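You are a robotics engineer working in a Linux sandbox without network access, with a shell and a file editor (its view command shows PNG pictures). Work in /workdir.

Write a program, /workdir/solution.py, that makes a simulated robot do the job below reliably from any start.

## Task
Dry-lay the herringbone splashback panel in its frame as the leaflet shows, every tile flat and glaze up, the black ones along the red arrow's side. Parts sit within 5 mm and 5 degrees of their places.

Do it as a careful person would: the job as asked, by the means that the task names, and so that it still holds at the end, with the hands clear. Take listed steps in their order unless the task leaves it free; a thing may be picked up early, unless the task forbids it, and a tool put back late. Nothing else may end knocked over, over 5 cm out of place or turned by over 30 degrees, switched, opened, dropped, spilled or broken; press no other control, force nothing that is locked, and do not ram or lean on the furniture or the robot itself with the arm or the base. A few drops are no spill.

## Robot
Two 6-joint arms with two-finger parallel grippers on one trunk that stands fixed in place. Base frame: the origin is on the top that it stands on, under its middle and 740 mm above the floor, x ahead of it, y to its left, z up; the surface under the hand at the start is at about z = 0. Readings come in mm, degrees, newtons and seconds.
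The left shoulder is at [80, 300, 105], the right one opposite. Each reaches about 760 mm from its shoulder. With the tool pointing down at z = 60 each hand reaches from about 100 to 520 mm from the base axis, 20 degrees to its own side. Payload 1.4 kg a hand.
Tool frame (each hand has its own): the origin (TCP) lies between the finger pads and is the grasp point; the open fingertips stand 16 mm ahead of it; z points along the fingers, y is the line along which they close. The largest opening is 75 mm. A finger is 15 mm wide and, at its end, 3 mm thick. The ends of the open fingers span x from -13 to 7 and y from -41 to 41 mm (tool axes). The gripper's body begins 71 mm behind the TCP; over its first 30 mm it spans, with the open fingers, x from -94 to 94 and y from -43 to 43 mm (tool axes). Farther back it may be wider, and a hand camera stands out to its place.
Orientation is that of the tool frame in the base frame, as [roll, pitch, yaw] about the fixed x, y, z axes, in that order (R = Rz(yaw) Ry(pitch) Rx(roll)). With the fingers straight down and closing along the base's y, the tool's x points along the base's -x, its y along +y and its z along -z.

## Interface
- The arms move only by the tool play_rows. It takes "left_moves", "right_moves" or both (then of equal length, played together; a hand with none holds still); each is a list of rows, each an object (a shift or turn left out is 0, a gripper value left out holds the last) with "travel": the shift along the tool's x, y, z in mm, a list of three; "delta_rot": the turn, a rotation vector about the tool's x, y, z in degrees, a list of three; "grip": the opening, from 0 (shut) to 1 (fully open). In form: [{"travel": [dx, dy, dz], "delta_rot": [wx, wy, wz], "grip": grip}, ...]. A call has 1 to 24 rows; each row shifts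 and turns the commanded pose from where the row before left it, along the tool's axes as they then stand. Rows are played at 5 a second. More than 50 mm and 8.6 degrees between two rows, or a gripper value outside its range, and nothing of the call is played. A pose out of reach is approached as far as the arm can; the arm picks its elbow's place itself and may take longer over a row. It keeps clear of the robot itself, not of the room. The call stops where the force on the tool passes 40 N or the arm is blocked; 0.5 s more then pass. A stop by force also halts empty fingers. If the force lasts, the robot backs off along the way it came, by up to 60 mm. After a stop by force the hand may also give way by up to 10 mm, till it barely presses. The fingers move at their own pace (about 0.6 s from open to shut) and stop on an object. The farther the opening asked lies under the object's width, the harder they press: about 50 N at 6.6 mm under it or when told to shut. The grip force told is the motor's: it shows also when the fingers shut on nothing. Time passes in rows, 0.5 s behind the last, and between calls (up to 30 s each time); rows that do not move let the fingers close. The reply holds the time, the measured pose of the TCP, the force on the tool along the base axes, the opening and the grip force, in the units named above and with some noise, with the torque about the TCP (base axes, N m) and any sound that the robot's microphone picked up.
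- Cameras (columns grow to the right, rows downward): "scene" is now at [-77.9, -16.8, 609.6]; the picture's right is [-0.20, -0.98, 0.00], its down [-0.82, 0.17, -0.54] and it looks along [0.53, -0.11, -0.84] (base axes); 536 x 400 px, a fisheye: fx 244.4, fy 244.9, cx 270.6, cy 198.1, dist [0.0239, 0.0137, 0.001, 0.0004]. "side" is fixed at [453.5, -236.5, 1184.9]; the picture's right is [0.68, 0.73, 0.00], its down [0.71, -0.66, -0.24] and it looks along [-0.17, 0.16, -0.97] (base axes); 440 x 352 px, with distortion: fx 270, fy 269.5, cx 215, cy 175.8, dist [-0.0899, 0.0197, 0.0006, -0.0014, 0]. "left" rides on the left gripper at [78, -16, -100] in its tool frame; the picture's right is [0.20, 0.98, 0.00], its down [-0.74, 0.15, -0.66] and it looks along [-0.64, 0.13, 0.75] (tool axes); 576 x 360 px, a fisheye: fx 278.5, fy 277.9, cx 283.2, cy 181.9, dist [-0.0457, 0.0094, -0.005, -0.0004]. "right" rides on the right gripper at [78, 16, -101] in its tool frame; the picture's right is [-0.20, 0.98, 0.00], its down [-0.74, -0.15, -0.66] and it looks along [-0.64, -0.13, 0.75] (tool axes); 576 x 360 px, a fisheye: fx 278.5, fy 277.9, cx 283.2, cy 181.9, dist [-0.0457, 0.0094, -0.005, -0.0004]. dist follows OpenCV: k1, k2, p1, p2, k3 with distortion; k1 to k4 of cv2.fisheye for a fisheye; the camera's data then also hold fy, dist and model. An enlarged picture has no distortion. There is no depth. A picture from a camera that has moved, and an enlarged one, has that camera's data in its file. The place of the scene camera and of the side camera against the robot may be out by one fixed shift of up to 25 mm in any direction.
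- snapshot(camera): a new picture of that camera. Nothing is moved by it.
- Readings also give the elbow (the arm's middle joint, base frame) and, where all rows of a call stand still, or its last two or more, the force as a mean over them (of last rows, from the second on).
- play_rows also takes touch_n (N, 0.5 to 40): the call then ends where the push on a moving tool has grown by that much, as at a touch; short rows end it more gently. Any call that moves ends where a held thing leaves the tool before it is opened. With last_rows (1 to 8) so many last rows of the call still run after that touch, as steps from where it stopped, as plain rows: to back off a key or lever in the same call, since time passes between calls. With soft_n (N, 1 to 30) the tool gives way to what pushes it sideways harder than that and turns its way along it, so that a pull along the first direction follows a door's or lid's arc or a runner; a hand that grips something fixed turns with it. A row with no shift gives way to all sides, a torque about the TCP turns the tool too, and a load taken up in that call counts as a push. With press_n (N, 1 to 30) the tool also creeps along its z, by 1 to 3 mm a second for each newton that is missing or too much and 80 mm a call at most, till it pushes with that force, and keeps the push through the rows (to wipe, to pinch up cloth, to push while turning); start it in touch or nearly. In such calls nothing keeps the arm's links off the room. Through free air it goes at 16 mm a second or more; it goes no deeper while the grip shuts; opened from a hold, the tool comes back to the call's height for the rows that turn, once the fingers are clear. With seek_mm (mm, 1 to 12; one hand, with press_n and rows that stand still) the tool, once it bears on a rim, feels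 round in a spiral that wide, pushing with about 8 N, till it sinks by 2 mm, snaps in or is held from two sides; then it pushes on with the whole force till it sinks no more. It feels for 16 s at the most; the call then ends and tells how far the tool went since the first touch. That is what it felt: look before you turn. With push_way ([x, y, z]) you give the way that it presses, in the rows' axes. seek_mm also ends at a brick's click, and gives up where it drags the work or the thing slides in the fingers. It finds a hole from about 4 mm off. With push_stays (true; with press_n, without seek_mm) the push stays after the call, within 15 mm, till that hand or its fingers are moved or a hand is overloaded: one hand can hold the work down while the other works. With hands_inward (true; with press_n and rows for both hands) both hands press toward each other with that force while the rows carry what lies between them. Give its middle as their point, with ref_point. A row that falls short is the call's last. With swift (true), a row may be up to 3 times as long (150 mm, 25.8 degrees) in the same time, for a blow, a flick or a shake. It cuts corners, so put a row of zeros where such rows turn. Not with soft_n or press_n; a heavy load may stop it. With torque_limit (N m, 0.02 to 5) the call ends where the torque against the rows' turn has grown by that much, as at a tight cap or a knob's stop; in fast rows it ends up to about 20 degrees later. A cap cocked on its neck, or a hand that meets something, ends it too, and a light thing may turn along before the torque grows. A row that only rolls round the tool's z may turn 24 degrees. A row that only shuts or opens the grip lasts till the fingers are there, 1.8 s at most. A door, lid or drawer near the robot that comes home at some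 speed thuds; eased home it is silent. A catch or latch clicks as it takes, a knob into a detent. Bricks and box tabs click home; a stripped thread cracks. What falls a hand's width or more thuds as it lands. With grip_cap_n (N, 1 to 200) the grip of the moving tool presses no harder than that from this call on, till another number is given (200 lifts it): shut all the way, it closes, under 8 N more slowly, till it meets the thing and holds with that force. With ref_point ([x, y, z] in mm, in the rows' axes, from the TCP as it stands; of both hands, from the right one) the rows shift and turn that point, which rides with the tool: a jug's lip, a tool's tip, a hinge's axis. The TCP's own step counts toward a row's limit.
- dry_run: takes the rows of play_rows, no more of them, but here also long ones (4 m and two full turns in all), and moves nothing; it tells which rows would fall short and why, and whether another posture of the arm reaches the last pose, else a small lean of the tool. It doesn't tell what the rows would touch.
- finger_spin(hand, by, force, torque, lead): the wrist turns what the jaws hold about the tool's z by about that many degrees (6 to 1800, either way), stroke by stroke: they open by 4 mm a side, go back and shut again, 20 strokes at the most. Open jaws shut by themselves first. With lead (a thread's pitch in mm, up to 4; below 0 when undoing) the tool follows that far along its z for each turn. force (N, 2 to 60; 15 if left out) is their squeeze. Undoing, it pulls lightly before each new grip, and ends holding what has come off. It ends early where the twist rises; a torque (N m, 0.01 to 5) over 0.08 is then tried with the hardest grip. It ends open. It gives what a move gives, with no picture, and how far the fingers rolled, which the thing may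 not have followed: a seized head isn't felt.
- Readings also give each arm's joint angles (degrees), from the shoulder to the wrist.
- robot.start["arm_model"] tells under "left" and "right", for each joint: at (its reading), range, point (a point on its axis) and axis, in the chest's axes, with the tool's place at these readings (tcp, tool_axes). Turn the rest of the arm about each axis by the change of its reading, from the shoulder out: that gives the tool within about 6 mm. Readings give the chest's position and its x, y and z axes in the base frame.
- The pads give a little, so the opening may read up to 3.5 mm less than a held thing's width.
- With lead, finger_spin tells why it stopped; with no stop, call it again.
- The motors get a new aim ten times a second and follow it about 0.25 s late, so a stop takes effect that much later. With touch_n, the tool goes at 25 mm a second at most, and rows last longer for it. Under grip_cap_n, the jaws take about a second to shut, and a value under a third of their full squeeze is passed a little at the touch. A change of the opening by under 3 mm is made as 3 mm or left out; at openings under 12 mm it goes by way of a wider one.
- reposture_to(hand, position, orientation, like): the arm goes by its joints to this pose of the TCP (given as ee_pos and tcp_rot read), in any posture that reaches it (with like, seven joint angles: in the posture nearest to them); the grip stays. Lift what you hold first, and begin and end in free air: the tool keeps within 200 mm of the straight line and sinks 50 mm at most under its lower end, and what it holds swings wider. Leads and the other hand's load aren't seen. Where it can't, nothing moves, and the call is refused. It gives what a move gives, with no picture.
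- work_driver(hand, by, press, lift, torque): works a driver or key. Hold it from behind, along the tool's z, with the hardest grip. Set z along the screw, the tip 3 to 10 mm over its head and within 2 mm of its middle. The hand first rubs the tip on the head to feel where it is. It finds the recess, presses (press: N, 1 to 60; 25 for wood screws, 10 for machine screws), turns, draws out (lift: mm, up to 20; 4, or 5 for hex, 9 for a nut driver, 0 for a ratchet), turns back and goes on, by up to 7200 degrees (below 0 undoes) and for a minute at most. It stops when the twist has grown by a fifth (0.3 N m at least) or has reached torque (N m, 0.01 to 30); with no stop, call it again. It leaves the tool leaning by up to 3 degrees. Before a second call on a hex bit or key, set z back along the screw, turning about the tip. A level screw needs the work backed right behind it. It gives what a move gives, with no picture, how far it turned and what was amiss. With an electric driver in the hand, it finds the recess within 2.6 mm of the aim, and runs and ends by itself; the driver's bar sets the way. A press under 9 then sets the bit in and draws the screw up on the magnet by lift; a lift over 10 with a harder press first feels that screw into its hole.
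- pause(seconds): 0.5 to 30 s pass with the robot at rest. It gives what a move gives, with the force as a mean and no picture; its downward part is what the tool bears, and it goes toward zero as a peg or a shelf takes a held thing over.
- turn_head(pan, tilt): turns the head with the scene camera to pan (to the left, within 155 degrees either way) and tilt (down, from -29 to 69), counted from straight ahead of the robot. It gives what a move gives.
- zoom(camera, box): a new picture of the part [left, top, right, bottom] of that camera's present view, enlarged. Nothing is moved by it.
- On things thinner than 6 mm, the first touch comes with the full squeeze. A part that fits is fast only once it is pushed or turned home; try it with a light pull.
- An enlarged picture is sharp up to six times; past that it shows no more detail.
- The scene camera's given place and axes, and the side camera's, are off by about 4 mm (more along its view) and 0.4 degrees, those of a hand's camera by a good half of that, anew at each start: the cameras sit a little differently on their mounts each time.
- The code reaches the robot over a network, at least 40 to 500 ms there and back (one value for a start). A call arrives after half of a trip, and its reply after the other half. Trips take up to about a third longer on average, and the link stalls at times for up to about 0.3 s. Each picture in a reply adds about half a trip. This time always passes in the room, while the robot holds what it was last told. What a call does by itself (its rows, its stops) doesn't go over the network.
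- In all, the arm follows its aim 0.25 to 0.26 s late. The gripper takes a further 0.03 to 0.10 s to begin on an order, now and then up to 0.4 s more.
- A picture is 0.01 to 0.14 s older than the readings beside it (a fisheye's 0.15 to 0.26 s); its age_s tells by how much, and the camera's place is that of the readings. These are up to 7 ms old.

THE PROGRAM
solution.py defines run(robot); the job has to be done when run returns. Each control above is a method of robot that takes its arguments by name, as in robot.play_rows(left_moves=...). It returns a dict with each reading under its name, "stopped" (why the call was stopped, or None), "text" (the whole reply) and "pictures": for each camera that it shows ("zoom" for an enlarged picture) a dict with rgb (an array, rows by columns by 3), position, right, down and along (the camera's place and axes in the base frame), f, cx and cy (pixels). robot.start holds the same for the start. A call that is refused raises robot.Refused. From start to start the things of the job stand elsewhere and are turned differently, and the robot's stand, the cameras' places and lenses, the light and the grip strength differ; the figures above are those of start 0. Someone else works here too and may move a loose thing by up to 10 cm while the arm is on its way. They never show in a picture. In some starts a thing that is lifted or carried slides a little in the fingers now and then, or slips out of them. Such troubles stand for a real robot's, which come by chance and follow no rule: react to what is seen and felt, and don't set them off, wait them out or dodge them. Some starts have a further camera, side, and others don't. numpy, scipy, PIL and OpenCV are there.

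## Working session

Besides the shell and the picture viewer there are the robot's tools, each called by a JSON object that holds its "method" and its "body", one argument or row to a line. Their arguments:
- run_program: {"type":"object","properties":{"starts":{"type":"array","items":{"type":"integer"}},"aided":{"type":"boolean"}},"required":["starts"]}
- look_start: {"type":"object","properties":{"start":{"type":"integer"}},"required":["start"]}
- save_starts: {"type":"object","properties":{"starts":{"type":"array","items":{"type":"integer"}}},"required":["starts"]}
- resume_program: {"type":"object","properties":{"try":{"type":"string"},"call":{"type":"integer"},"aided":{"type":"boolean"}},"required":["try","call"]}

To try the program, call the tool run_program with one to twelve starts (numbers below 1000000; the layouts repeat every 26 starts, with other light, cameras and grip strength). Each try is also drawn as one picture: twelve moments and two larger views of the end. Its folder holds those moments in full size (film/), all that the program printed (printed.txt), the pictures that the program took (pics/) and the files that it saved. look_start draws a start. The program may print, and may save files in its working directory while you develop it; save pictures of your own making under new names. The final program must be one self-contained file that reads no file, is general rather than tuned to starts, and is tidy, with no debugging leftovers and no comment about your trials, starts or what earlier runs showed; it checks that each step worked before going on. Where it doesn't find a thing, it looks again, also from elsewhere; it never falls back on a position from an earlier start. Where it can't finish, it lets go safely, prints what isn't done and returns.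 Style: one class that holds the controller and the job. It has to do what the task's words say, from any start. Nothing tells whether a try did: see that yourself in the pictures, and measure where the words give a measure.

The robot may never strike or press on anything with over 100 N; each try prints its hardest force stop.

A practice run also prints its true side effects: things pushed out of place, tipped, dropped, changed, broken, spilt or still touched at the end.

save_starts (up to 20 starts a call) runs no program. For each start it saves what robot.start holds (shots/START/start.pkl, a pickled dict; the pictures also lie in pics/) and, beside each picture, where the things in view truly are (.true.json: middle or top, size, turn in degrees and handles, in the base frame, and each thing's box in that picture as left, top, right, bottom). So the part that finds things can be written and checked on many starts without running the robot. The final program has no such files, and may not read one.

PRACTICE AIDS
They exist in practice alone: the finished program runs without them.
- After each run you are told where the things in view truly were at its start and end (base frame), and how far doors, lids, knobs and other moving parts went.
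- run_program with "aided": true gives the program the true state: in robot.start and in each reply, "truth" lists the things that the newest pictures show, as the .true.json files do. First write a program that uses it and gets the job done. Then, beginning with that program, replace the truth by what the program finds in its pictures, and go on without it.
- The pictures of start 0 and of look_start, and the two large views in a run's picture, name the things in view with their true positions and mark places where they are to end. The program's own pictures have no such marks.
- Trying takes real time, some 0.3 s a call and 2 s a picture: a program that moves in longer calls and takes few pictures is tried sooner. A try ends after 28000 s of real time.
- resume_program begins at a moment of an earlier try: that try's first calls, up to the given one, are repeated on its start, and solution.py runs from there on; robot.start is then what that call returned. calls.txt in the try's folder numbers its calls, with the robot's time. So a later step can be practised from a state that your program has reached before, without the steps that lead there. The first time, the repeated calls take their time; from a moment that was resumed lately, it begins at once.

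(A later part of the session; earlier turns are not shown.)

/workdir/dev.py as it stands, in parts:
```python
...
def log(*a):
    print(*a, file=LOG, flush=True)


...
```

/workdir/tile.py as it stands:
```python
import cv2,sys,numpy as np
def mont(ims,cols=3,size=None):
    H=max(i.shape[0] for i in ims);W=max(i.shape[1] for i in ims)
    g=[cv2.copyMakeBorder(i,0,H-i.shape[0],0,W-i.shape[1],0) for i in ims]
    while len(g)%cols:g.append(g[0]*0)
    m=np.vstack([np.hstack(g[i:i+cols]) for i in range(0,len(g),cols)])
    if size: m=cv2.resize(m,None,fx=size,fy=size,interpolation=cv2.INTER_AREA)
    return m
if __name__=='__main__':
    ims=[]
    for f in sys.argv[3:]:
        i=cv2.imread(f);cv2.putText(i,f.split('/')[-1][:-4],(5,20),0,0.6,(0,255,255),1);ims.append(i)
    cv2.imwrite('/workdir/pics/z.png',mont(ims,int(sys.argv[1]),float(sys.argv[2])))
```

{"method": "run_program", "body": {
  "starts": [0,3,12,16,20,22,23,24,25],
  "aided": true
}}

```text
start 0: the program ran to its end; ended at 1033 s after 897 calls; force stops 0; side effects: none; picture: runs/026_start0/film.png
truly, at the start (base frame, mm): black pencil tile middle [501.0, -72.0, 8.0], turned -129.0 degrees; black pencil tile middle [336.0, -447.0, 8.0], turned -16.0 degrees; black pencil tile middle [333.0, 250.0, 8.0], turned 175.0 degrees; square blue tile middle [437.0, -340.0, 6.0], turned 77.0 degrees; white tile middle [566.0, -290.0, 6.0], turned 85.0 degrees; white tile middle [599.0, -468.0, 6.0], turned -79.0 degrees; square blue tile middle [357.0, -258.0, 6.0], turned -6.0 degrees; green tile middle [396.0, 478.0, 6.0], turned -153.0 degrees; green tile middle [367.0, 175.0, 6.0], turned 7.0 degrees; green tile middle [200.0, 398.0, 6.0], turned -66.0 degrees; green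 tile middle [207.0, 283.0, 6.0], turned 12.0 degrees; white tile middle [409.0, -578.0, 6.0], turned -180.0 degrees; white tile middle [243.0, -367.0, 6.0], turned 8.0 degrees; white tile middle [154.0, -495.0, 6.0], turned 88.0 degrees; square blue tile middle [551.0, 311.0, 6.0], turned 142.0 degrees; square blue tile middle [452.0, 345.0, 6.0], turned 168.0 degrees
truly, at the end (base frame, mm): black pencil tile middle [425.0, -49.0, 17.0], turned -90.0 degrees; black pencil tile middle [425.0, -152.0, 17.0], turned 90.0 degrees; black pencil tile middle [425.0, 55.0, 17.0], turned 90.0 degrees; square blue tile middle [233.0, -24.0, 15.0], turned 0.0 degrees; white tile middle [259.0, -75.0, 15.0], turned 180.0 degrees; white tile middle [311.0, -127.0, 15.0], turned 0.0 degrees; square blue tile middle [388.0, -23.0, 15.0], turned -90.0 degrees; green tile middle [285.0, 2.0, 15.0], turned 90.0 degrees; green tile middle [388.0, -101.0, 15.0], turned -90.0 degrees; green tile middle [233.0, -153.0, 15.0], turned 90.0 degrees; green tile middle [337.0, -50.0, 15.0], turned -90.0 degrees; white tile middle [362.0, 28.0, 15.0], turned -180.0 degrees; white tile middle [310.0, 80.0, 15.0], turned 0.0 degrees; white tile middle [362.0, -179.0, 15.0], turned -180.0 degrees; square blue tile middle [284.0, -180.0, 15.0], turned 90.0 degrees; square blue tile middle [388.0, 80.0, 15.0], turned 90.0 degrees
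black tile (column 3, row 1): the black tile does not go into its place
green tile (column 4, row 2): the fingers did not get down beside the green tile
The panel is laid.
calls 897 time 1032.5 real 959 done 17

start 3: the program ran to its end; ended at 1346 s after 999 calls; force stops 0; side effects: none; picture: runs/026_start3/film.png
truly, at the start (base frame, mm): black pencil tile middle [541.0, -231.0, 8.0], turned -84.0 degrees; black pencil tile middle [581.0, -556.0, 8.0], turned 73.0 degrees; black pencil tile middle [397.0, 187.0, 8.0], turned -16.0 degrees; square blue tile middle [533.0, -335.0, 6.0], turned -7.0 degrees; white tile middle [464.0, -573.0, 6.0], turned -3.0 degrees; white tile middle [376.0, -491.0, 6.0], turned 177.0 degrees; square blue tile middle [354.0, -703.0, 6.0], turned 107.0 degrees; green tile middle [368.0, 80.0, 6.0], turned 154.0 degrees; green tile middle [379.0, -17.0, 6.0], turned 3.0 degrees; green tile middle [167.0, 211.0, 6.0], turned 41.0 degrees; green tile middle [236.0, 81.0, 6.0], turned -105.0 degrees; white tile middle [78.0, -541.0, 6.0], turned 24.0 degrees; white tile middle [228.0, -668.0, 6.0], turned 59.0 degrees; white tile middle [220.0, -522.0, 6.0], turned 21.0 degrees; square blue tile middle [603.0, 82.0, 6.0], turned 71.0 degrees; square blue tile middle [518.0, -89.0, 6.0], turned -30.0 degrees
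truly, at the end (base frame, mm): black pencil tile middle [425.0, -354.0, 17.0], turned -90.0 degrees; black pencil tile middle [425.0, -249.0, 17.0], turned -90.0 degrees; black pencil tile middle [425.0, -145.0, 17.0], turned 90.0 degrees; square blue tile middle [233.0, -223.0, 15.0], turned -90.0 degrees; white tile middle [362.0, -379.0, 15.0], turned 0.0 degrees; white tile middle [311.0, -119.0, 15.0], turned -180.0 degrees; square blue tile middle [388.0, -119.0, 15.0], turned -90.0 degrees; green tile middle [233.0, -146.0, 15.0], turned 90.0 degrees; green tile middle [388.0, -301.0, 15.0], turned 90.0 degrees; green tile middle [232.0, -352.0, 15.0], turned -90.0 degrees; green tile middle [285.0, -198.0, 15.0], turned -90.0 degrees; white tile middle [258.0, -275.0, 15.0], turned 180.0 degrees; white tile middle [311.0, -328.0, 15.0], turned -180.0 degrees; white tile middle [362.0, -172.0, 15.0], turned 0.0 degrees; square blue tile middle [285.0, -379.0, 15.0], turned -180.0 degrees; square blue tile middle [388.0, -223.0, 15.0], turned -90.0 degrees
black tile (column 5, row 1): no black tile is within reach
black tile (column 5, row 1): no black tile is within reach
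black tile (column 5, row 1): no black tile is within reach
black tile (column 5, row 1): no black tile is within reach
black tile (column 5, row 1): no black tile is within reach
black tile (column 5, row 1): no black tile is within reach
black tile (column 5, row 1): no black tile is within reach
black tile (column 5, row 1): no black tile is within reach
search: no free way for the left arm
search: no free way for the right arm
black tile (column 5, row 1): no black tile is within reach
search: no free way for the left arm
search: no free way for the right arm
The blue tile in the fingers is hard to see.
The panel is laid.
calls 999 time 1346.1 real 1172 done 17

start 12: the program ran to its end; ended at 941 s after 603 calls; force stops 0; side effects: none; picture: runs/026_start12/film.png
truly, at the start (base frame, mm): black pencil tile middle [526.0, -263.0, 8.0], turned -106.0 degrees; black pencil tile middle [504.0, -486.0, 8.0], turned -149.0 degrees; black pencil tile middle [233.0, 210.0, 8.0], turned -100.0 degrees; square blue tile middle [504.0, -680.0, 6.0], turned 155.0 degrees; white tile middle [410.0, -774.0, 6.0], turned -159.0 degrees; white tile middle [369.0, -623.0, 6.0], turned -87.0 degrees; square blue tile middle [351.0, -486.0, 6.0], turned 130.0 degrees; green tile middle [594.0, 11.0, 6.0], turned -172.0 degrees; green tile middle [331.0, 12.0, 6.0], turned 53.0 degrees; green tile middle [53.0, 129.0, 6.0], turned 78.0 degrees; green tile middle [475.0, 214.0, 6.0], turned 47.0 degrees; white tile middle [109.0, -702.0, 6.0], turned -145.0 degrees; white tile middle [227.0, -579.0, 6.0], turned 0.0 degrees; white tile middle [222.0, -494.0, 6.0], turned 16.0 degrees; square blue tile middle [433.0, -19.0, 6.0], turned -118.0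 degrees; square blue tile middle [368.0, 127.0, 6.0], turned -160.0 degrees
truly, at the end (base frame, mm): black pencil tile middle [495.0, -175.0, 8.0], turned -109.0 degrees; black pencil tile middle [425.0, -145.0, 17.0], turned -90.0 degrees; black pencil tile middle [424.0, -250.0, 17.0], turned -90.0 degrees; square blue tile middle [504.0, -680.0, 6.0], turned 155.0 degrees; white tile middle [410.0, -774.0, 6.0], turned -159.0 degrees; white tile middle [369.0, -623.0, 6.0], turned -87.0 degrees; square blue tile middle [351.0, -486.0, 6.0], turned 130.0 degrees; green tile middle [594.0, 11.0, 6.0], turned -172.0 degrees; green tile middle [331.0, 12.0, 6.0], turned 53.0 degrees; green tile middle [53.0, 129.0, 6.0], turned 78.0 degrees; green tile middle [475.0, 214.0, 6.0], turned 47.0 degrees; white tile middle [109.0, -702.0, 6.0], turned -145.0 degrees; white tile middle [227.0, -579.0, 6.0], turned 0.0 degrees; white tile middle [222.0, -494.0, 6.0], turned 16.0 degrees; square blue tile middle [433.0, -19.0, 6.0], turned -118.0 degrees; square blue tile middle [368.0, 127.0, 6.0], turned -160.0 degrees
search: no free way for the right arm
search: the left arm did not get where it was sent
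black tile (column 5, row 1): no black tile is within reach
search: no free way for the right arm
black tile (column 5, row 1): no black tile is within reach
search: no free way for the right arm
black tile (column 5, row 1): no black tile is within reach
search: no free way for the right arm
black tile (column 5, row 1): no black tile is within reach
search: no free way for the right arm
black tile (column 5, row 1): no black tile is within reach
search: no free way for the right arm
black tile (column 5, row 1): no black tile is within reach
search: no free way for the right arm
black tile (column 5, row 1): no black tile is within reach
search: no free way for the right arm
black tile (column 5, row 1): no black tile is within reach
search: no free way for the right arm
black tile (column 5, row 1): no black tile is within reach
search: no free way for the right arm
black tile (column 5, row 1): no black tile is within reach
search: no free way for the right arm
black tile (column 5, row 1): no black tile is within reach
search: no free way for the right arm
black tile (column 5, row 1): no black tile is within reach
search: no free way for the right arm
black tile (column 5, row 1): no black tile is within reach
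search: no free way for the right arm
black tile (column 5, row 1): no black tile is within reach
search: no free way for the right arm
black tile (column 5, row 1): no black tile is within reach
search: no free way for the right arm
black tile (column 5, row 1): no black tile is within reach
Not done: black tile (column 5, row 1), blue tile (column 1, row 2), white tile (column 1, row 3), white tile (column 2, row 2), blue tile (column 3, row 2), green tile (column 4, row 2), green tile (column 3, row 3), green tile (column 2, row 4), green tile (column 1, row 5), white tile (column 4, row 4), white tile (column 5, row 3), white tile (column 6, row 2), blue tile (column 3, row 5), blue tile (column 6, row 4), green tile (column 5, row 5)
calls 603 time 940.6 real 772 done 2

start 16: the program ran to its end; ended at 964 s after 493 calls; force stops 0; side effects: none; picture: runs/026_start16/film.png
truly, at the start (base frame, mm): black pencil tile middle [433.0, 38.0, 8.0], turned -137.0 degrees; black pencil tile middle [292.0, -50.0, 8.0], turned 43.0 degrees; black pencil tile middle [455.0, 718.0, 8.0], turned 75.0 degrees; square blue tile middle [189.0, -3.0, 6.0], turned -163.0 degrees; white tile middle [573.0, -37.0, 6.0], turned 79.0 degrees; white tile middle [291.0, 54.0, 6.0], turned -6.0 degrees; square blue tile middle [444.0, 142.0, 6.0], turned 80.0 degrees; green tile middle [328.0, 548.0, 6.0], turned 154.0 degrees; green tile middle [122.0, 699.0, 6.0], turned 84.0 degrees; green tile middle [358.0, 683.0, 6.0], turned 10.0 degrees; green tile middle [329.0, 817.0, 6.0], turned 147.0 degrees; white tile middle [63.0, -134.0, 6.0], turned 41.0 degrees; white tile middle [268.0, -196.0, 6.0], turned 123.0 degrees; white tile middle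 [1.0, 153.0, 6.0], turned -8.0 degrees; square blue tile middle [530.0, 621.0, 6.0], turned -106.0 degrees; square blue tile middle [464.0, 467.0, 6.0], turned 29.0 degrees
truly, at the end (base frame, mm): black pencil tile middle [433.0, 38.0, 8.0], turned -137.0 degrees; black pencil tile middle [374.0, 404.0, 17.0], turned -90.0 degrees; black pencil tile middle [374.0, 300.0, 17.0], turned 91.0 degrees; square blue tile middle [189.0, -3.0, 6.0], turned -163.0 degrees; white tile middle [573.0, -37.0, 6.0], turned 79.0 degrees; white tile middle [291.0, 54.0, 6.0], turned -6.0 degrees; square blue tile middle [444.0, 142.0, 6.0], turned 80.0 degrees; green tile middle [328.0, 548.0, 6.0], turned 154.0 degrees; green tile middle [122.0, 699.0, 6.0], turned 84.0 degrees; green tile middle [358.0, 683.0, 6.0], turned 10.0 degrees; green tile middle [329.0, 817.0, 6.0], turned 147.0 degrees; white tile middle [63.0, -134.0, 6.0], turned 41.0 degrees; white tile middle [268.0, -196.0, 6.0], turned 123.0 degrees; white tile middle [1.0, 153.0, 6.0], turned -8.0 degrees; square blue tile middle [530.0, 621.0, 6.0], turned -106.0 degrees; square blue tile middle [464.0, 467.0, 6.0], turned 29.0 degrees
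search: no free way for the left arm
search: no free way for the right arm
black tile (column 5, row 1): no black tile is within reach
black tile (column 5, row 1): no black tile is within reach
black tile (column 5, row 1): no black tile is within reach
black tile (column 5, row 1): no black tile is within reach
black tile (column 5, row 1): no black tile is within reach
black tile (column 5, row 1): no black tile is within reach
black tile (column 5, row 1): no black tile is within reach
black tile (column 5, row 1): no black tile is within reach
black tile (column 5, row 1): no black tile is within reach
black tile (column 5, row 1): no black tile is within reach
black tile (column 5, row 1): no black tile is within reach
black tile (column 5, row 1): no black tile is within reach
black tile (column 5, row 1): no black tile is within reach
black tile (column 5, row 1): no black tile is within reach
black tile (column 5, row 1): no black tile is within reach
black tile (column 5, row 1): no black tile is within reach
Not done: black tile (column 5, row 1), blue tile (column 1, row 2), white tile (column 1, row 3), white tile (column 2, row 2), blue tile (column 3, row 2), green tile (column 4, row 2), green tile (column 3, row 3), green tile (column 2, row 4), green tile (column 1, row 5), white tile (column 4, row 4), white tile (column 5, row 3), white tile (column 6, row 2), blue tile (column 3, row 5), blue tile (column 6, row 4), green tile (column 5, row 5)
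calls 493 time 964.1 real 753 done 2

start 20: the program ran to its end; ended at 737 s after 702 calls; force stops 0; side effects: none; picture: runs/026_start20/film.png
truly, at the start (base frame, mm): black pencil tile middle [518.0, 135.0, 8.0], turned -98.0 degrees; black pencil tile middle [414.0, -272.0, 8.0], turned 102.0 degrees; black pencil tile middle [433.0, 559.0, 8.0], turned -20.0 degrees; square blue tile middle [463.0, -104.0, 6.0], turned -167.0 degrees; white tile middle [509.0, 9.0, 6.0], turned 101.0 degrees; white tile middle [346.0, -145.0, 6.0], turned 91.0 degrees; square blue tile middle [594.0, -212.0, 6.0], turned -142.0 degrees; green tile middle [575.0, 600.0, 6.0], turned -24.0 degrees; green tile middle [388.0, 446.0, 6.0], turned 11.0 degrees; green tile middle [298.0, 603.0, 6.0], turned -135.0 degrees; green tile middle [225.0, 486.0, 6.0], turned 170.0 degrees; white tile middle [314.0, -287.0, 6.0], turned 1.0 degrees; white tile middle [249.0, -196.0, 6.0], turned -3.0 degrees; white tile middle [134.0, -74.0, 6.0], turned 11.0 degrees; square blue tile middle [541.0, 458.0, 6.0], turned 93.0 degrees; square blue tile middle [380.0, 356.0, 6.0], turned 91.0 degrees
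truly, at the end (base frame, mm): black pencil tile middle [425.0, 255.0, 17.0], turned -90.0 degrees; black pencil tile middle [425.0, 47.0, 17.0], turned -90.0 degrees; black pencil tile middle [425.0, 151.0, 17.0], turned -90.0 degrees; square blue tile middle [463.0, -104.0, 6.0], turned -167.0 degrees; white tile middle [509.0, 9.0, 6.0], turned 101.0 degrees; white tile middle [362.0, 228.0, 15.0], turned -180.0 degrees; square blue tile middle [594.0, -212.0, 6.0], turned -142.0 degrees; green tile middle [336.0, 150.0, 15.0], turned -90.0 degrees; green tile middle [387.0, 97.0, 15.0], turned -90.0 degrees; green tile middle [298.0, 603.0, 6.0], turned -135.0 degrees; green tile middle [225.0, 486.0, 6.0], turned 170.0 degrees; white tile middle [314.0, -287.0, 6.0], turned 1.0 degrees; white tile middle [249.0, -196.0, 6.0], turned -3.0 degrees; white tile middle [310.0, 280.0, 15.0], turned -180.0 degrees; square blue tile middle [387.0, 175.0, 15.0], turned 90.0 degrees; square blue tile middle [388.0, 280.0, 15.0], turned -180.0 degrees
green tile (column 2, row 4): the fingers did not get down beside the green tile
green tile (column 2, row 4): the fingers did not get down beside the green tile
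green tile (column 2, row 4): the fingers did not get down beside the green tile
green tile (column 2, row 4): the fingers did not get down beside the green tile
green tile (column 2, row 4): the fingers did not get down beside the green tile
green tile (column 2, row 4): the fingers did not get down beside the green tile
green tile (column 2, row 4): the fingers did not get down beside the green tile
green tile (column 2, row 4): the fingers did not get down beside the green tile
green tile (column 2, row 4): the fingers did not get down beside the green tile
green tile (column 2, row 4): the fingers did not get down beside the green tile
green tile (column 2, row 4): the fingers did not get down beside the green tile
green tile (column 2, row 4): the fingers did not get down beside the green tile
green tile (column 2, row 4): the fingers did not get down beside the green tile
green tile (column 2, row 4): the fingers did not get down beside the green tile
green tile (column 2, row 4): the fingers did not get down beside the green tile
green tile (column 2, row 4): the fingers did not get down beside the green tile
Not done: green tile (column 2, row 4), green tile (column 1, row 5), white tile (column 4, row 4), white tile (column 5, row 3), white tile (column 6, row 2), blue tile (column 3, row 5), blue tile (column 6, row 4), green tile (column 5, row 5)
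calls 702 time 736.7 real 613 done 9

start 22: the program ran to its end; ended at 285 s after 234 calls; force stops 0; side effects: none; picture: runs/026_start22/film.png
truly, at the start (base frame, mm): black pencil tile middle [435.0, 153.0, 8.0], turned 99.0 degrees; black pencil tile middle [131.0, -104.0, 8.0], turned 11.0 degrees; black pencil tile middle [268.0, 735.0, 8.0], turned 65.0 degrees; square blue tile middle [430.0, 55.0, 6.0], turned 93.0 degrees; white tile middle [266.0, -125.0, 6.0], turned -137.0 degrees; white tile middle [448.0, -99.0, 6.0], turned -155.0 degrees; square blue tile middle [533.0, 1.0, 6.0], turned -56.0 degrees; green tile middle [312.0, 629.0, 6.0], turned 2.0 degrees; green tile middle [316.0, 557.0, 6.0], turned -2.0 degrees; green tile middle [276.0, 838.0, 6.0], turned -8.0 degrees; green tile middle [145.0, 717.0, 6.0], turned -151.0 degrees; white tile middle [314.0, 63.0, 6.0], turned -19.0 degrees; white tile middle [151.0, -18.0, 6.0], turned 5.0 degrees; white tile middle [58.0, 106.0, 6.0], turned 153.0 degrees; square blue tile middle [532.0, 636.0, 6.0], turned 23.0 degrees; square blue tile middle [384.0, 771.0, 6.0], turned -39.0 degrees
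truly, at the end (base frame, mm): black pencil tile middle [368.0, 402.0, 17.0], turned -87.0 degrees; black pencil tile middle [373.0, 299.0, 17.0], turned 91.0 degrees; black pencil tile middle [268.0, 735.0, 8.0], turned 65.0 degrees; square blue tile middle [430.0, 55.0, 6.0], turned 93.0 degrees; white tile middle [266.0, -125.0, 6.0], turned -137.0 degrees; white tile middle [448.0, -99.0, 6.0], turned -155.0 degrees; square blue tile middle [533.0, 1.0, 6.0], turned -56.0 degrees; green tile middle [312.0, 629.0, 6.0], turned 2.0 degrees; green tile middle [316.0, 557.0, 6.0], turned -2.0 degrees; green tile middle [276.0, 838.0, 6.0], turned -8.0 degrees; green tile middle [145.0, 717.0, 6.0], turned -151.0 degrees; white tile middle [314.0, 63.0, 6.0], turned -19.0 degrees; white tile middle [151.0, -18.0, 6.0], turned 5.0 degrees; white tile middle [58.0, 106.0, 6.0], turned 153.0 degrees; square blue tile middle [532.0, 636.0, 6.0], turned 23.0 degrees; square blue tile middle [384.0, 771.0, 6.0], turned -39.0 degrees
black tile (column 3, row 1): the black tile is not where it was
black tile (column 3, row 1): the fingers did not close on the black tile
black tile (column 3, row 1): the fingers did not close on the black tile
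black tile (column 3, row 1): the fingers did not close on the black tile
black tile (column 3, row 1): the fingers did not close on the black tile
black tile (column 3, row 1): the fingers did not close on the black tile
black tile (column 3, row 1): the fingers did not close on the black tile
black tile (column 3, row 1): the fingers did not close on the black tile
black tile (column 3, row 1): the fingers did not close on the black tile
black tile (column 3, row 1): the fingers did not close on the black tile
black tile (column 3, row 1): the fingers did not close on the black tile
black tile (column 3, row 1): the fingers did not close on the black tile
black tile (column 3, row 1): the fingers did not close on the black tile
black tile (column 3, row 1): the fingers did not close on the black tile
black tile (column 3, row 1): the fingers did not close on the black tile
Not done: black tile (column 1, row 1), black tile (column 3, row 1), black tile (column 5, row 1), blue tile (column 1, row 2), white tile (column 1, row 3), white tile (column 2, row 2), blue tile (column 3, row 2), green tile (column 4, row 2), green tile (column 3, row 3), green tile (column 2, row 4), green tile (column 1, row 5), white tile (column 4, row 4), white tile (column 5, row 3), white tile (column 6, row 2), blue tile (column 3, row 5), blue tile (column 6, row 4), green tile (column 5, row 5)
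calls 234 time 284.5 real 236 done 0

start 23: the program ran to its end; ended at 1617 s after 1615 calls; force stops 0; side effects: none; picture: runs/026_start23/film.png
truly, at the start (base frame, mm): black pencil tile middle [515.0, 317.0, 8.0], turned 111.0 degrees; black pencil tile middle [338.0, -214.0, 8.0], turned -29.0 degrees; black pencil tile middle [233.0, 727.0, 8.0], turned 4.0 degrees; square blue tile middle [607.0, -15.0, 6.0], turned 79.0 degrees; white tile middle [364.0, -96.0, 6.0], turned -9.0 degrees; white tile middle [359.0, 34.0, 6.0], turned -3.0 degrees; square blue tile middle [479.0, -1.0, 6.0], turned -139.0 degrees; green tile middle [362.0, 589.0, 6.0], turned -70.0 degrees; green tile middle [284.0, 483.0, 6.0], turned 8.0 degrees; green tile middle [179.0, 661.0, 6.0], turned -1.0 degrees; green tile middle [238.0, 582.0, 6.0], turned 3.0 degrees; white tile middle [203.0, -211.0, 6.0], turned 115.0 degrees; white tile middle [159.0, -75.0, 6.0], turned -3.0 degrees; white tile middle [128.0, 103.0, 6.0], turned 12.0 degrees; square blue tile middle [475.0, 550.0, 6.0], turned 14.0 degrees; square blue tile middle [360.0, 720.0, 6.0], turned 33.0 degrees
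truly, at the end (base frame, mm): black pencil tile middle [423.0, 355.0, 17.0], turned -90.0 degrees; black pencil tile middle [425.0, 251.0, 17.0], turned -90.0 degrees; black pencil tile middle [500.0, 254.0, 8.0], turned 90.0 degrees; square blue tile middle [607.0, -15.0, 6.0], turned 79.0 degrees; white tile middle [364.0, -96.0, 6.0], turned -9.0 degrees; white tile middle [359.0, 34.0, 6.0], turned -3.0 degrees; square blue tile middle [479.0, -1.0, 6.0], turned -139.0 degrees; green tile middle [362.0, 589.0, 6.0], turned -70.0 degrees; green tile middle [284.0, 483.0, 6.0], turned 8.0 degrees; green tile middle [179.0, 661.0, 6.0], turned -1.0 degrees; green tile middle [238.0, 582.0, 6.0], turned 3.0 degrees; white tile middle [203.0, -211.0, 6.0], turned 115.0 degrees; white tile middle [159.0, -75.0, 6.0], turned -3.0 degrees; white tile middle [128.0, 103.0, 6.0], turned 12.0 degrees; square blue tile middle [475.0, 550.0, 6.0], turned 14.0 degrees; square blue tile middle [360.0, 720.0, 6.0], turned 33.0 degrees
black tile (column 3, row 1): the black tile is not where it was
black tile (column 3, row 1): no black tile is within reach
black tile (column 3, row 1): the black tile does not go into its place
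black tile (column 3, row 1): the black tile does not go into its place
black tile (column 3, row 1): the black tile does not go into its place
black tile (column 3, row 1): the black tile does not go into its place
black tile (column 3, row 1): the black tile does not go into its place
black tile (column 3, row 1): the black tile does not go into its place
black tile (column 3, row 1): the black tile does not go into its place
black tile (column 3, row 1): the black tile does not go into its place
black tile (column 3, row 1): the black tile does not go into its place
black tile (column 3, row 1): the black tile does not go into its place
black tile (column 3, row 1): the black tile does not go into its place
black tile (column 3, row 1): the black tile does not go into its place
Not done: black tile (column 1, row 1), black tile (column 3, row 1), black tile (column 5, row 1), blue tile (column 1, row 2), white tile (column 1, row 3), white tile (column 2, row 2), blue tile (column 3, row 2), green tile (column 4, row 2), green tile (column 3, row 3), green tile (column 2, row 4), green tile (column 1, row 5), white tile (column 4, row 4), white tile (column 5, row 3), white tile (column 6, row 2), blue tile (column 3, row 5), blue tile (column 6, row 4), green tile (column 5, row 5)
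calls 1615 time 1617.0 real 1598 done 0

start 24: the program ran to its end; ended at 311 s after 229 calls; force stops 0; side effects: none; picture: runs/026_start24/film.png
truly, at the start (base frame, mm): black pencil tile middle [442.0, 102.0, 8.0], turned 71.0 degrees; black pencil tile middle [87.0, -150.0, 8.0], turned 20.0 degrees; black pencil tile middle [657.0, 628.0, 8.0], turned -75.0 degrees; square blue tile middle [330.0, -161.0, 6.0], turned -152.0 degrees; white tile middle [190.0, 28.0, 6.0], turned 19.0 degrees; white tile middle [255.0, -77.0, 6.0], turned 16.0 degrees; square blue tile middle [355.0, 4.0, 6.0], turned 56.0 degrees; green tile middle [606.0, 416.0, 6.0], turned -55.0 degrees; green tile middle [556.0, 195.0, 6.0], turned -142.0 degrees; green tile middle [465.0, 726.0, 6.0], turned -44.0 degrees; green tile middle [524.0, 524.0, 6.0], turned -31.0 degrees; white tile middle [-125.0, 38.0, 6.0], turned 147.0 degrees; white tile middle [200.0, -217.0, 6.0], turned 127.0 degrees; white tile middle [44.0, 121.0, 6.0], turned -35.0 degrees; square blue tile middle [746.0, 375.0, 6.0], turned -107.0 degrees; square blue tile middle [618.0, 280.0, 6.0], turned -129.0 degrees
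truly, at the end (base frame, mm): black pencil tile middle [412.0, 106.0, 8.0], turned 45.0 degrees; black pencil tile middle [87.0, -150.0, 8.0], turned 20.0 degrees; black pencil tile middle [657.0, 628.0, 8.0], turned -75.0 degrees; square blue tile middle [330.0, -161.0, 6.0], turned -152.0 degrees; white tile middle [190.0, 28.0, 6.0], turned 19.0 degrees; white tile middle [255.0, -77.0, 6.0], turned 16.0 degrees; square blue tile middle [355.0, 4.0, 6.0], turned 56.0 degrees; green tile middle [606.0, 416.0, 6.0], turned -55.0 degrees; green tile middle [556.0, 195.0, 6.0], turned -142.0 degrees; green tile middle [465.0, 726.0, 6.0], turned -44.0 degrees; green tile middle [524.0, 524.0, 6.0], turned -31.0 degrees; white tile middle [-125.0, 38.0, 6.0], turned 147.0 degrees; white tile middle [200.0, -217.0, 6.0], turned 127.0 degrees; white tile middle [44.0, 121.0, 6.0], turned -35.0 degrees; square blue tile middle [746.0, 375.0, 6.0], turned -107.0 degrees; square blue tile middle [618.0, 280.0, 6.0], turned -129.0 degrees
black tile (column 1, row 1): the black tile is not where it was
black tile (column 1, row 1): the fingers did not close on the black tile
black tile (column 1, row 1): the fingers did not close on the black tile
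black tile (column 1, row 1): the fingers did not close on the black tile
black tile (column 1, row 1): the fingers did not close on the black tile
black tile (column 1, row 1): the fingers did not close on the black tile
black tile (column 1, row 1): the fingers did not close on the black tile
black tile (column 1, row 1): the fingers did not close on the black tile
black tile (column 1, row 1): the fingers did not close on the black tile
black tile (column 1, row 1): the fingers did not close on the black tile
black tile (column 1, row 1): the fingers did not close on the black tile
black tile (column 1, row 1): the fingers did not close on the black tile
black tile (column 1, row 1): the fingers did not close on the black tile
black tile (column 1, row 1): the fingers did not close on the black tile
black tile (column 1, row 1): the fingers did not close on the black tile
Not done: black tile (column 1, row 1), black tile (column 3, row 1), black tile (column 5, row 1), blue tile (column 1, row 2), white tile (column 1, row 3), white tile (column 2, row 2), blue tile (column 3, row 2), green tile (column 4, row 2), green tile (column 3, row 3), green tile (column 2, row 4), green tile (column 1, row 5), white tile (column 4, row 4), white tile (column 5, row 3), white tile (column 6, row 2), blue tile (column 3, row 5), blue tile (column 6, row 4), green tile (column 5, row 5)
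calls 229 time 310.8 real 233 done 0

start 25: the program ran to its end; ended at 1214 s after 977 calls; force stops 0; side effects: none; picture: runs/026_start25/film.png
truly, at the start (base frame, mm): black pencil tile middle [513.0, -222.0, 8.0], turned -81.0 degrees; black pencil tile middle [259.0, -654.0, 8.0], turned -5.0 degrees; black pencil tile middle [292.0, 54.0, 8.0], turned -178.0 degrees; square blue tile middle [407.0, -749.0, 6.0], turned 124.0 degrees; white tile middle [370.0, -571.0, 6.0], turned -4.0 degrees; white tile middle [369.0, -467.0, 6.0], turned -13.0 degrees; square blue tile middle [479.0, -469.0, 6.0], turned -69.0 degrees; green tile middle [415.0, 228.0, 6.0], turned 15.0 degrees; green tile middle [447.0, 46.0, 6.0], turned 16.0 degrees; green tile middle [100.0, 163.0, 6.0], turned 13.0 degrees; green tile middle [303.0, -11.0, 6.0], turned -178.0 degrees; white tile middle [224.0, -755.0, 6.0], turned 78.0 degrees; white tile middle [655.0, -542.0, 6.0], turned -110.0 degrees; white tile middle [125.0, -463.0, 6.0], turned -140.0 degrees; square blue tile middle [566.0, 99.0, 6.0], turned -86.0 degrees; square blue tile middle [498.0, -110.0, 6.0], turned -81.0 degrees
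truly, at the end (base frame, mm): black pencil tile middle [425.0, -146.0, 17.0], turned -90.0 degrees; black pencil tile middle [425.0, -353.0, 17.0], turned 90.0 degrees; black pencil tile middle [425.0, -249.0, 17.0], turned -90.0 degrees; square blue tile middle [407.0, -749.0, 6.0], turned 124.0 degrees; white tile middle [311.0, -120.0, 15.0], turned 0.0 degrees; white tile middle [362.0, -172.0, 15.0], turned 0.0 degrees; square blue tile middle [388.0, -224.0, 15.0], turned 0.0 degrees; green tile middle [233.0, -146.0, 15.0], turned -90.0 degrees; green tile middle [285.0, -199.0, 15.0], turned 90.0 degrees; green tile middle [100.0, 163.0, 6.0], turned 13.0 degrees; green tile middle [388.0, -302.0, 15.0], turned -90.0 degrees; white tile middle [224.0, -755.0, 6.0], turned 78.0 degrees; white tile middle [259.0, -277.0, 15.0], turned -180.0 degrees; white tile middle [311.0, -329.0, 15.0], turned -180.0 degrees; square blue tile middle [566.0, 99.0, 6.0], turned -86.0 degrees; square blue tile middle [388.0, -120.0, 15.0], turned 180.0 degrees
green tile (column 2, row 4): the fingers did not get down beside the green tile
search: no free way for the left arm
white tile (column 6, row 2): no white tile is within reach
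search: no free way for the left arm
white tile (column 6, row 2): no white tile is within reach
search: no free way for the left arm
search: no free way for the right arm
white tile (column 6, row 2): no white tile is within reach
search: no free way for the left arm
search: no free way for the right arm
white tile (column 6, row 2): no white tile is within reach
search: no free way for the left arm
white tile (column 6, row 2): no white tile is within reach
search: no free way for the left arm
search: no free way for the right arm
white tile (column 6, row 2): no white tile is within reach
search: no free way for the left arm
search: no free way for the right arm
white tile (column 6, row 2): no white tile is within reach
search: no free way for the left arm
search: no free way for the right arm
white tile (column 6, row 2): no white tile is within reach
search: no free way for the left arm
search: no free way for the right arm
white tile (column 6, row 2): no white tile is within reach
search: no free way for the left arm
search: no free way for the right arm
white tile (column 6, row 2): no white tile is within reach
search: no free way for the left arm
white tile (column 6, row 2): no white tile is within reach
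search: no free way for the left arm
search: no free way for the right arm
white tile (column 6, row 2): no white tile is within reach
search: no free way for the left arm
search: no free way for the right arm
white tile (column 6, row 2): no white tile is within reach
search: no free way for the left arm
white tile (column 6, row 2): no white tile is within reach
search: no free way for the left arm
search: no free way for the right arm
white tile (column 6, row 2): no white tile is within reach
search: no free way for the left arm
search: no free way for the right arm
white tile (column 6, row 2): no white tile is within reach
Not done: black tile (column 5, row 1), white tile (column 6, row 2), blue tile (column 3, row 5), blue tile (column 6, row 4), green tile (column 5, row 5)
calls 977 time 1213.8 real 1089 done 12
```

```bash
cd /workdir; cat > lg.sh <<'EOF'
#!/bin/sh
# lg.sh run from_call to_call [width]
awk -v a=$2 -v b=$3 '{for(i=1;i<=3;i++) if($i ~ /^[0-9]+(\+[0-9]+)?$/ && $1!="->" && $1!="opening"){n=$i+0;break}} n>=a&&n<=b' runs/$1/log.txt | cut -c1-${4:-210}
EOF
chmod +x lg.sh; grep -n TROUBLE runs/026_start24/log.txt | head -3;  grep -n TROUBLE runs/026_start22/log.txt | head -3; grep -n TROUBLE runs/026_start20/log.txt | head -3; ./lg.sh 026_start24 0 75
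```

```text
11:TROUBLE 21 the black tile is not where it was
59:TROUBLE 73 the fingers did not close on the black tile
69:TROUBLE 83 the fingers did not close on the black tile
55:TROUBLE 77 the black tile is not where it was
76:TROUBLE 93 the fingers did not close on the black tile
86:TROUBLE 104 the fingers did not close on the black tile
266:TROUBLE 447 the fingers did not get down beside the green tile
280:TROUBLE 463 the fingers did not get down beside the green tile
294:TROUBLE 479 the fingers did not get down beside the green tile
=== 2 t=2 black tile (column 1, row 1)
survey 2
-> frame (330.8,224.2,-0.0|-45.2) 14 blu(326.6,-168.8,-0.0|28.2) blu(351.2,-4.6,0.0|55.5) gre(552.4,184.9,0.0|38.1) whi(186.8,19.4,0.0|18.7) gre(509.1,377.8,-0.0|147.7) gre(523.2,514.8,0.0|148.9) whi(195.7,-224
search 11 black
-> frame (330.8,224.2,-0.0|-45.2) 14 blu(326.6,-168.8,-0.0|28.2) blu(351.2,-4.6,0.0|55.5) gre(552.4,184.9,0.0|38.1) whi(186.8,19.4,0.0|18.7) gre(509.1,377.8,-0.0|147.7) gre(523.2,514.8,0.0|148.9) whi(195.7,-224
pick 11 left black(440.7,94.9,-0.0|70.5) (440.7,94.9,-0.0|70.5) 0
  calibrate 11 left
    look 17 l tr=1 d[10.0 -25.3 -2.6|1.0 0.6 4.6] sd[0.9 0.5 0.6] n=238/298
    look 19 l tr=1 d[2.4 -1.9 1.8|-0.9 0.1 0.2] sd[0.6 0.4 1.1] n=207/383
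  look 21 l tr=0 d[-3.2 5.4 -0.5|1.4 1.0 1.4] sd[0.9 0.7 0.8] n=81/303 foc=0.00 (440.7,94.9,-0.0|70.5) moved[0.0 0.0 0.0|0.0 0.0 0.0] est-true [-1.3 -7.1 -0. ] -0.5
TROUBLE 21 the black tile is not where it was
=== 21 t=40 black tile (column 1, row 1)
find_lost 21 left
  look 23 l tr=0 d[-4.5 6.5 3.7|-0.2 0.1 0.7] sd[1.  1.2 1.2] n=131/337
  sup fra0.03 blu0.00 gre0.00 blu0.00 bla0.96
  fallen_in 23 namespace(rg black(440.7,94.9,-0.0|70.5)
  -> None
  look 25 l tr=1 d[-0.1 3.3 2.2|-0.5 -0.4 0.3] sd[0.6 0.7 0.5] n=252/427
  sup fra0.38 blu0.00 gre0.00 bla0.88
  fallen_in 25 namespace(rg black(440.7,94.9,-0.0|70.5)
  -> (450.8,76.4,7.6|65.1 t10.5)
  inspect 25 left black(450.8,76.4,7.6|65.1 t10.5)
    look 26 l tr=1 d[0.1 0.2 0.1|-0.1 0.1 0.0] sd[0.4 0.5 0.3] n=296/421 foc=0.91 (451.1,76.7,7.5|64.9 t10.5) moved[0.3 0.3 -0.1|-0.0 -0.0 -0.2] est-true [ 10.3 -24.5   7.4] -6.1
    look 28 l tr=1 d[-1.7 2.0 4.4|0.2 1.6 1.3] sd[1.  1.2 1.1] n=164/307 foc=0.93 (451.3,77.3,7.4|71.5 t10.5) moved[0.2 0.7 -0.1|1.0 0.7 6.5] est-true [ 10.6 -23.8   7.3] 0.5
  -> 0
-> bla(455.4,75.7,-0.0|70.0) bla(451.3,77.3,7.4|71.5 t10.5)
drag 28 left black(451.3,77.3,7.4|71.5 t10.5) (-27.6,-25.1,18.2|-13.1) [-20.5  56.4   0. ] False
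  look 30 l tr=1 d[-0.1 2.9 1.4|-0.0 0.6 1.6] sd[1.5 1.6 1.6] n=75/165 foc=0.96 (450.6,76.7,7.4|72.3 t10.4) moved[-0.7 -0.7 -0.0|0.3 0.1 0.9] est-true [  9.9 -24.5   7.3] 1.3
  settle 31+1 ok=1 miss[-1.9 -0.1 -1.6|0.1 0.4 0.2] lead[-0.3 -0.4 -2.8]
  settle 32+1 ok=1 miss[-0.1 0.3 -0.9|0.1 0.3 0.3] lead[-0.3 -0.3 -3.9]
=== 48 t=82 black tile (column 1, row 1)
find_lost 50 left
  look 52 l tr=1 d[-15.1 14.2 -0.4|-0.2 -0.2 -1.0] sd[0.4 0.4 0.3] n=224/332
  sup fra0.84 blu0.25 gre0.00 blu1.00 bla0.00
  fallen_in 52 namespace(rg black(410.0,78.3,13.5|30.9 t10.4)
  -> None
  look 54 l tr=1 d[-2.1 5.6 0.1|-0.0 -0.1 -0.0] sd[0.2 0.3 0.3] n=387/422
  sup fra0.99 blu1.00 gre0.00 whi0.00 bla1.00
  fallen_in 54 namespace(rg black(410.0,78.3,13.5|30.9 t10.4)
  -> None
  look 56 l tr=1 d[-6.0 4.9 -0.9|0.1 0.2 -0.0] sd[0.4 0.3 0.6] n=336/468
  sup fra0.74 blu0.00 blu1.00 gre0.00 whi0.00 whi0.00 bla1.00
  fallen_in 56 namespace(rg black(410.0,78.3,13.5|30.9 t10.4)
  -> (404.9,87.9,15.8|46.8 t6.9)
  inspect 56 left black(404.9,87.9,15.8|46.8 t6.9)
    look 57 l tr=1 d[-0.1 0.0 -0.0|0.0 -0.0 0.0] sd[0.3 0.3 0.5] n=318/446 foc=1.00 (404.7,87.9,15.8|46.7 t6.9) moved[-0.2 0.0 0.0|-0.0 -0.0 -0.0] est-true [ -6.6 -18.4  15.8] 1.7
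    look 59 l tr=1 d[-2.8 3.3 -0.1|-0.4 0.0 -0.0] sd[0.8 0.9 0.9] n=223/283 foc=0.25 (404.7,87.9,15.8|46.7 t6.9) moved[0.0 0.0 0.0|0.0 0.0 0.0] est-true [ -6.6 -18.4  15.8] 1.7
  -> 0
-> bla(410.7,99.1,-0.0|44.7) bla(404.7,87.9,15.8|46.7 t6.9)
pick 59 left black(404.7,87.9,15.8|46.7 t6.9) (404.7,87.9,15.8|46.7 t6.9) 0
  look 61 l tr=1 d[-2.0 4.2 0.3|0.1 -0.1 0.2] sd[0.3 0.3 0.6] n=309/350 foc=1.00 (407.3,93.8,13.6|46.5 t10.7) moved[2.6 5.9 -2.2|-2.8 2.5 -0.3] est-true [ -3.7 -12.1  13.5] 1.5
  look 63 l tr=1 d[-1.8 -0.2 0.3|-0.0 0.0 -0.2] sd[0.3 0.2 0.5] n=286/309 foc=1.00 (407.9,94.4,12.8|46.4 t11.5) moved[0.6 0.6 -0.8|-0.6 0.5 -0.0] est-true [ -3.  -11.4  12.7] 1.4
  settle 64+1 ok=1 miss[-0.4 0.1 -0.2|-0.0 0.1 -0.2] lead[ 1.  -1.3 -1.3]
  settle 65+1 ok=1 miss[-2.1 0.3 -0.9|-0.0 0.1 0.1] lead[-0.7 -1.4 -2.3]
  look 67 l tr=1 d[-1.0 0.7 -0.0|0.1 0.0 -0.1] sd[0.3 0.3 0.5] n=218/235 foc=0.75 (408.6,94.8,12.9|46.7 t10.5) moved[0.7 0.4 0.1|0.8 -0.6 0.2] est-true [ -2.4 -11.1  12.8] 1.7
  settle 67+4 ok=1 miss[0.8 -0.6 0.9|-0.3 -0.1 0.1] lead[ 0.8 -2.4  2.9]
  opening 0.0 -> 0.0 
  opening 33.0 -> 33.0 
TROUBLE 73 the fingers did not close on the black tile
=== 73 t=114 black tile (column 1, row 1)
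pick 75 left black(408.6,94.8,12.9|46.7 t10.5) (408.6,94.8,12.9|46.7 t10.5) 0
```

```bash
cd /workdir && python3 tile.py 3 0.8 runs/026_start24/L0017.jpg runs/026_start24/L0019.jpg runs/025_start24/L0017.jpg; ./lg.sh 026_start22 60 95
```

```text
lay 61 left black tile (column 3, row 1) (378.9,289.6,9.4|-89.8)
  look 63 l tr=1 d[-0.6 -2.2 0.9|-0.5 -0.4 -0.1] sd[0.5 0.9 1.2] n=162/173 foc=1.00 (372.6,282.0,43.6|-89.7 t1.2) moved[-0.3 -1.6 1.1|-0.8 -0.4 0.2] est-true [ 4.7 -9.9 -0.4] 0.3
  settle 64+0 ok=1 miss[-0.4 -0.3 -2.5|0.1 -0.2 -0.1] lead[-0.4 -0.2 -0.5]
  settle 64+1 ok=1 miss[1.2 -0.7 -0.2|0.0 -0.3 -0.2] lead[ 0.8 -0.8 -0.7]
  settle 65+2 ok=1 miss[-0.1 0.4 0.1|-0.1 0.2 0.3] lead[ 2.2 -0.1  0.9]
  look 68 l tr=1 d[-0.3 0.3 0.1|-0.3 0.1 -0.1] sd[0.4 1.  1. ] n=145/166 foc=0.90 (379.0,289.7,12.3|-90.3) moved[-0.4 0.1 0.0|-0.3 0.1 -0.3] est-true [ 5.  -9.3 -0.7] -0.3
  settle 68+0 ok=1 miss[0.2 0.2 0.1|0.2 0.0 0.5] lead[ 2.2 -0.1  0.9]
  settle 68+2 ok=1 miss[0.4 -0.2 0.5|-0.1 -0.2 -0.3] lead[ 2.6 -0.1  0.3]
  opening 30.0 -> 30.6 
  inspect 72 left black(378.7,290.2,9.4|-89.5)
    look 73 l tr=1 d[0.2 -0.2 -0.1|-0.1 -0.1 -0.0] sd[0.4 1.2 1. ] n=167/200 foc=0.61 (380.1,293.0,9.4|-89.5) moved[1.3 2.8 -0.0|0.0 0.0 -0.0] est-true [ 7.1 -7.   0.4] -0.5 off[1.3 3.4 0.0|-0.0 -0.0 0.2]
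  -> 1
=== 75 t=108 black tile (column 3, row 1)
correct 75 black tile (column 3, row 1)
  nudge 75 black(380.1,293.0,9.4|-89.5) (378.7,289.6,9.4|-89.5)
    drag 75 left black(380.1,293.0,9.4|-89.5) (-0.0,-0.0,32.0|88.3) [ 3.4 -1.4  0. ] True
      look 77 l tr=1 d[1.5 0.4 1.0|-0.1 -0.3 -0.1] sd[0.5 1.2 0.3] n=222/233 foc=0.12 (380.1,293.0,9.4|-89.5) moved[0.0 0.0 0.0|0.0 0.0 0.0] est-true [ 7.1 -7.   0.4] -0.5 off[1.3 3.4 0.0|-0.0 -0.0 0.2]
TROUBLE 77 the black tile is not where it was
=== 77 t=112 black tile (column 3, row 1)
find_lost 77 left
  look 79 l tr=1 d[0.0 0.9 0.3|0.1 0.0 0.4] sd[0.7 1.  0.6] n=181/199
  sup fra1.00 bla0.68
  fallen_in 79 namespace(rg black(380.1,293.0,9.4|-89.5)
  -> (377.6,385.9,23.2|89.7 t8.1)
  inspect 79 left black(377.6,385.9,23.2|89.7 t8.1)
    look 80 l tr=1 d[0.0 0.1 0.1|-0.0 -0.0 -0.0] sd[0.7 0.9 0.5] n=195/198 foc=0.98 (377.7,386.0,23.2|89.6 t8.1) moved[0.0 0.1 -0.0|0.0 -0.0 -0.0] est-true [  3.6 -16.9  14.1] -0.4
    look 82 l tr=1 d[0.6 -1.7 0.9|-0.1 0.3 0.1] sd[0.9 0.3 1.1] n=126/129 foc=0.94 (373.9,382.8,23.7|87.8 t8.1) moved[-3.8 -3.2 0.4|0.0 -0.3 -1.9] est-true [ -0.2 -20.1  14.6] -2.2
  -> 1
-> blu(534.1,626.9,0.0|23.3) bla(373.9,382.8,23.7|87.8 t8.1)
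pick 82 left black(373.9,382.8,23.7|87.8 t8.1) (373.9,382.8,23.7|87.8 t8.1) 0
  look 84 l tr=1 d[-0.3 1.8 0.1|-0.2 -0.4 -0.1] sd[0.2 0.6 0.6] n=209/224 foc=0.93 (379.8,388.2,22.5|90.7 t9.3) moved[5.9 5.5 -1.2|-1.2 0.7 2.9] est-true [  5.7 -14.5  13.4] 0.7
  look 86 l tr=1 d[-0.2 -0.0 0.3|-0.1 -0.1 -0.1] sd[0.2 0.6 0.6] n=197/201 foc=0.98 (380.8,388.9,21.8|90.9 t9.8) moved[1.1 0.7 -0.7|-0.4 0.1 0.2] est-true [  6.8 -13.8  12.7] 0.9
  settle 87+1 ok=1 miss[0.2 -0.6 1.2|-0.2 -0.2 -0.1] lead[ 0.8 -1.4 -1.5]
  settle 88+1 ok=1 miss[-0.0 0.1 -0.9|-0.1 -0.0 -0.1] lead[ 0.8 -1.3 -2.4]
  look 90 l tr=1 d[-0.2 0.3 0.1|-0.2 -0.0 -0.0] sd[0.2 0.6 0.6] n=176/177 foc=1.00 (381.3,388.9,21.1|91.1 t9.8) moved[0.5 0.0 -0.7|-0.0 0.1 0.2] est-true [  7.3 -13.7  12. ] 1.1
  settle 90+1 ok=1 miss[-0.0 0.5 -0.1|0.1 0.2 0.2] lead[ 0.7 -0.8 -2.5]
  opening 0.0 -> 0.0 
  opening 33.0 -> 32.9 
TROUBLE 93 the fingers did not close on the black tile
=== 93 t=132 black tile (column 3, row 1)
pick 95 left black(381.3,388.9,21.1|91.1 t9.8) (381.3,388.9,21.1|91.1 t9.8) 0
```

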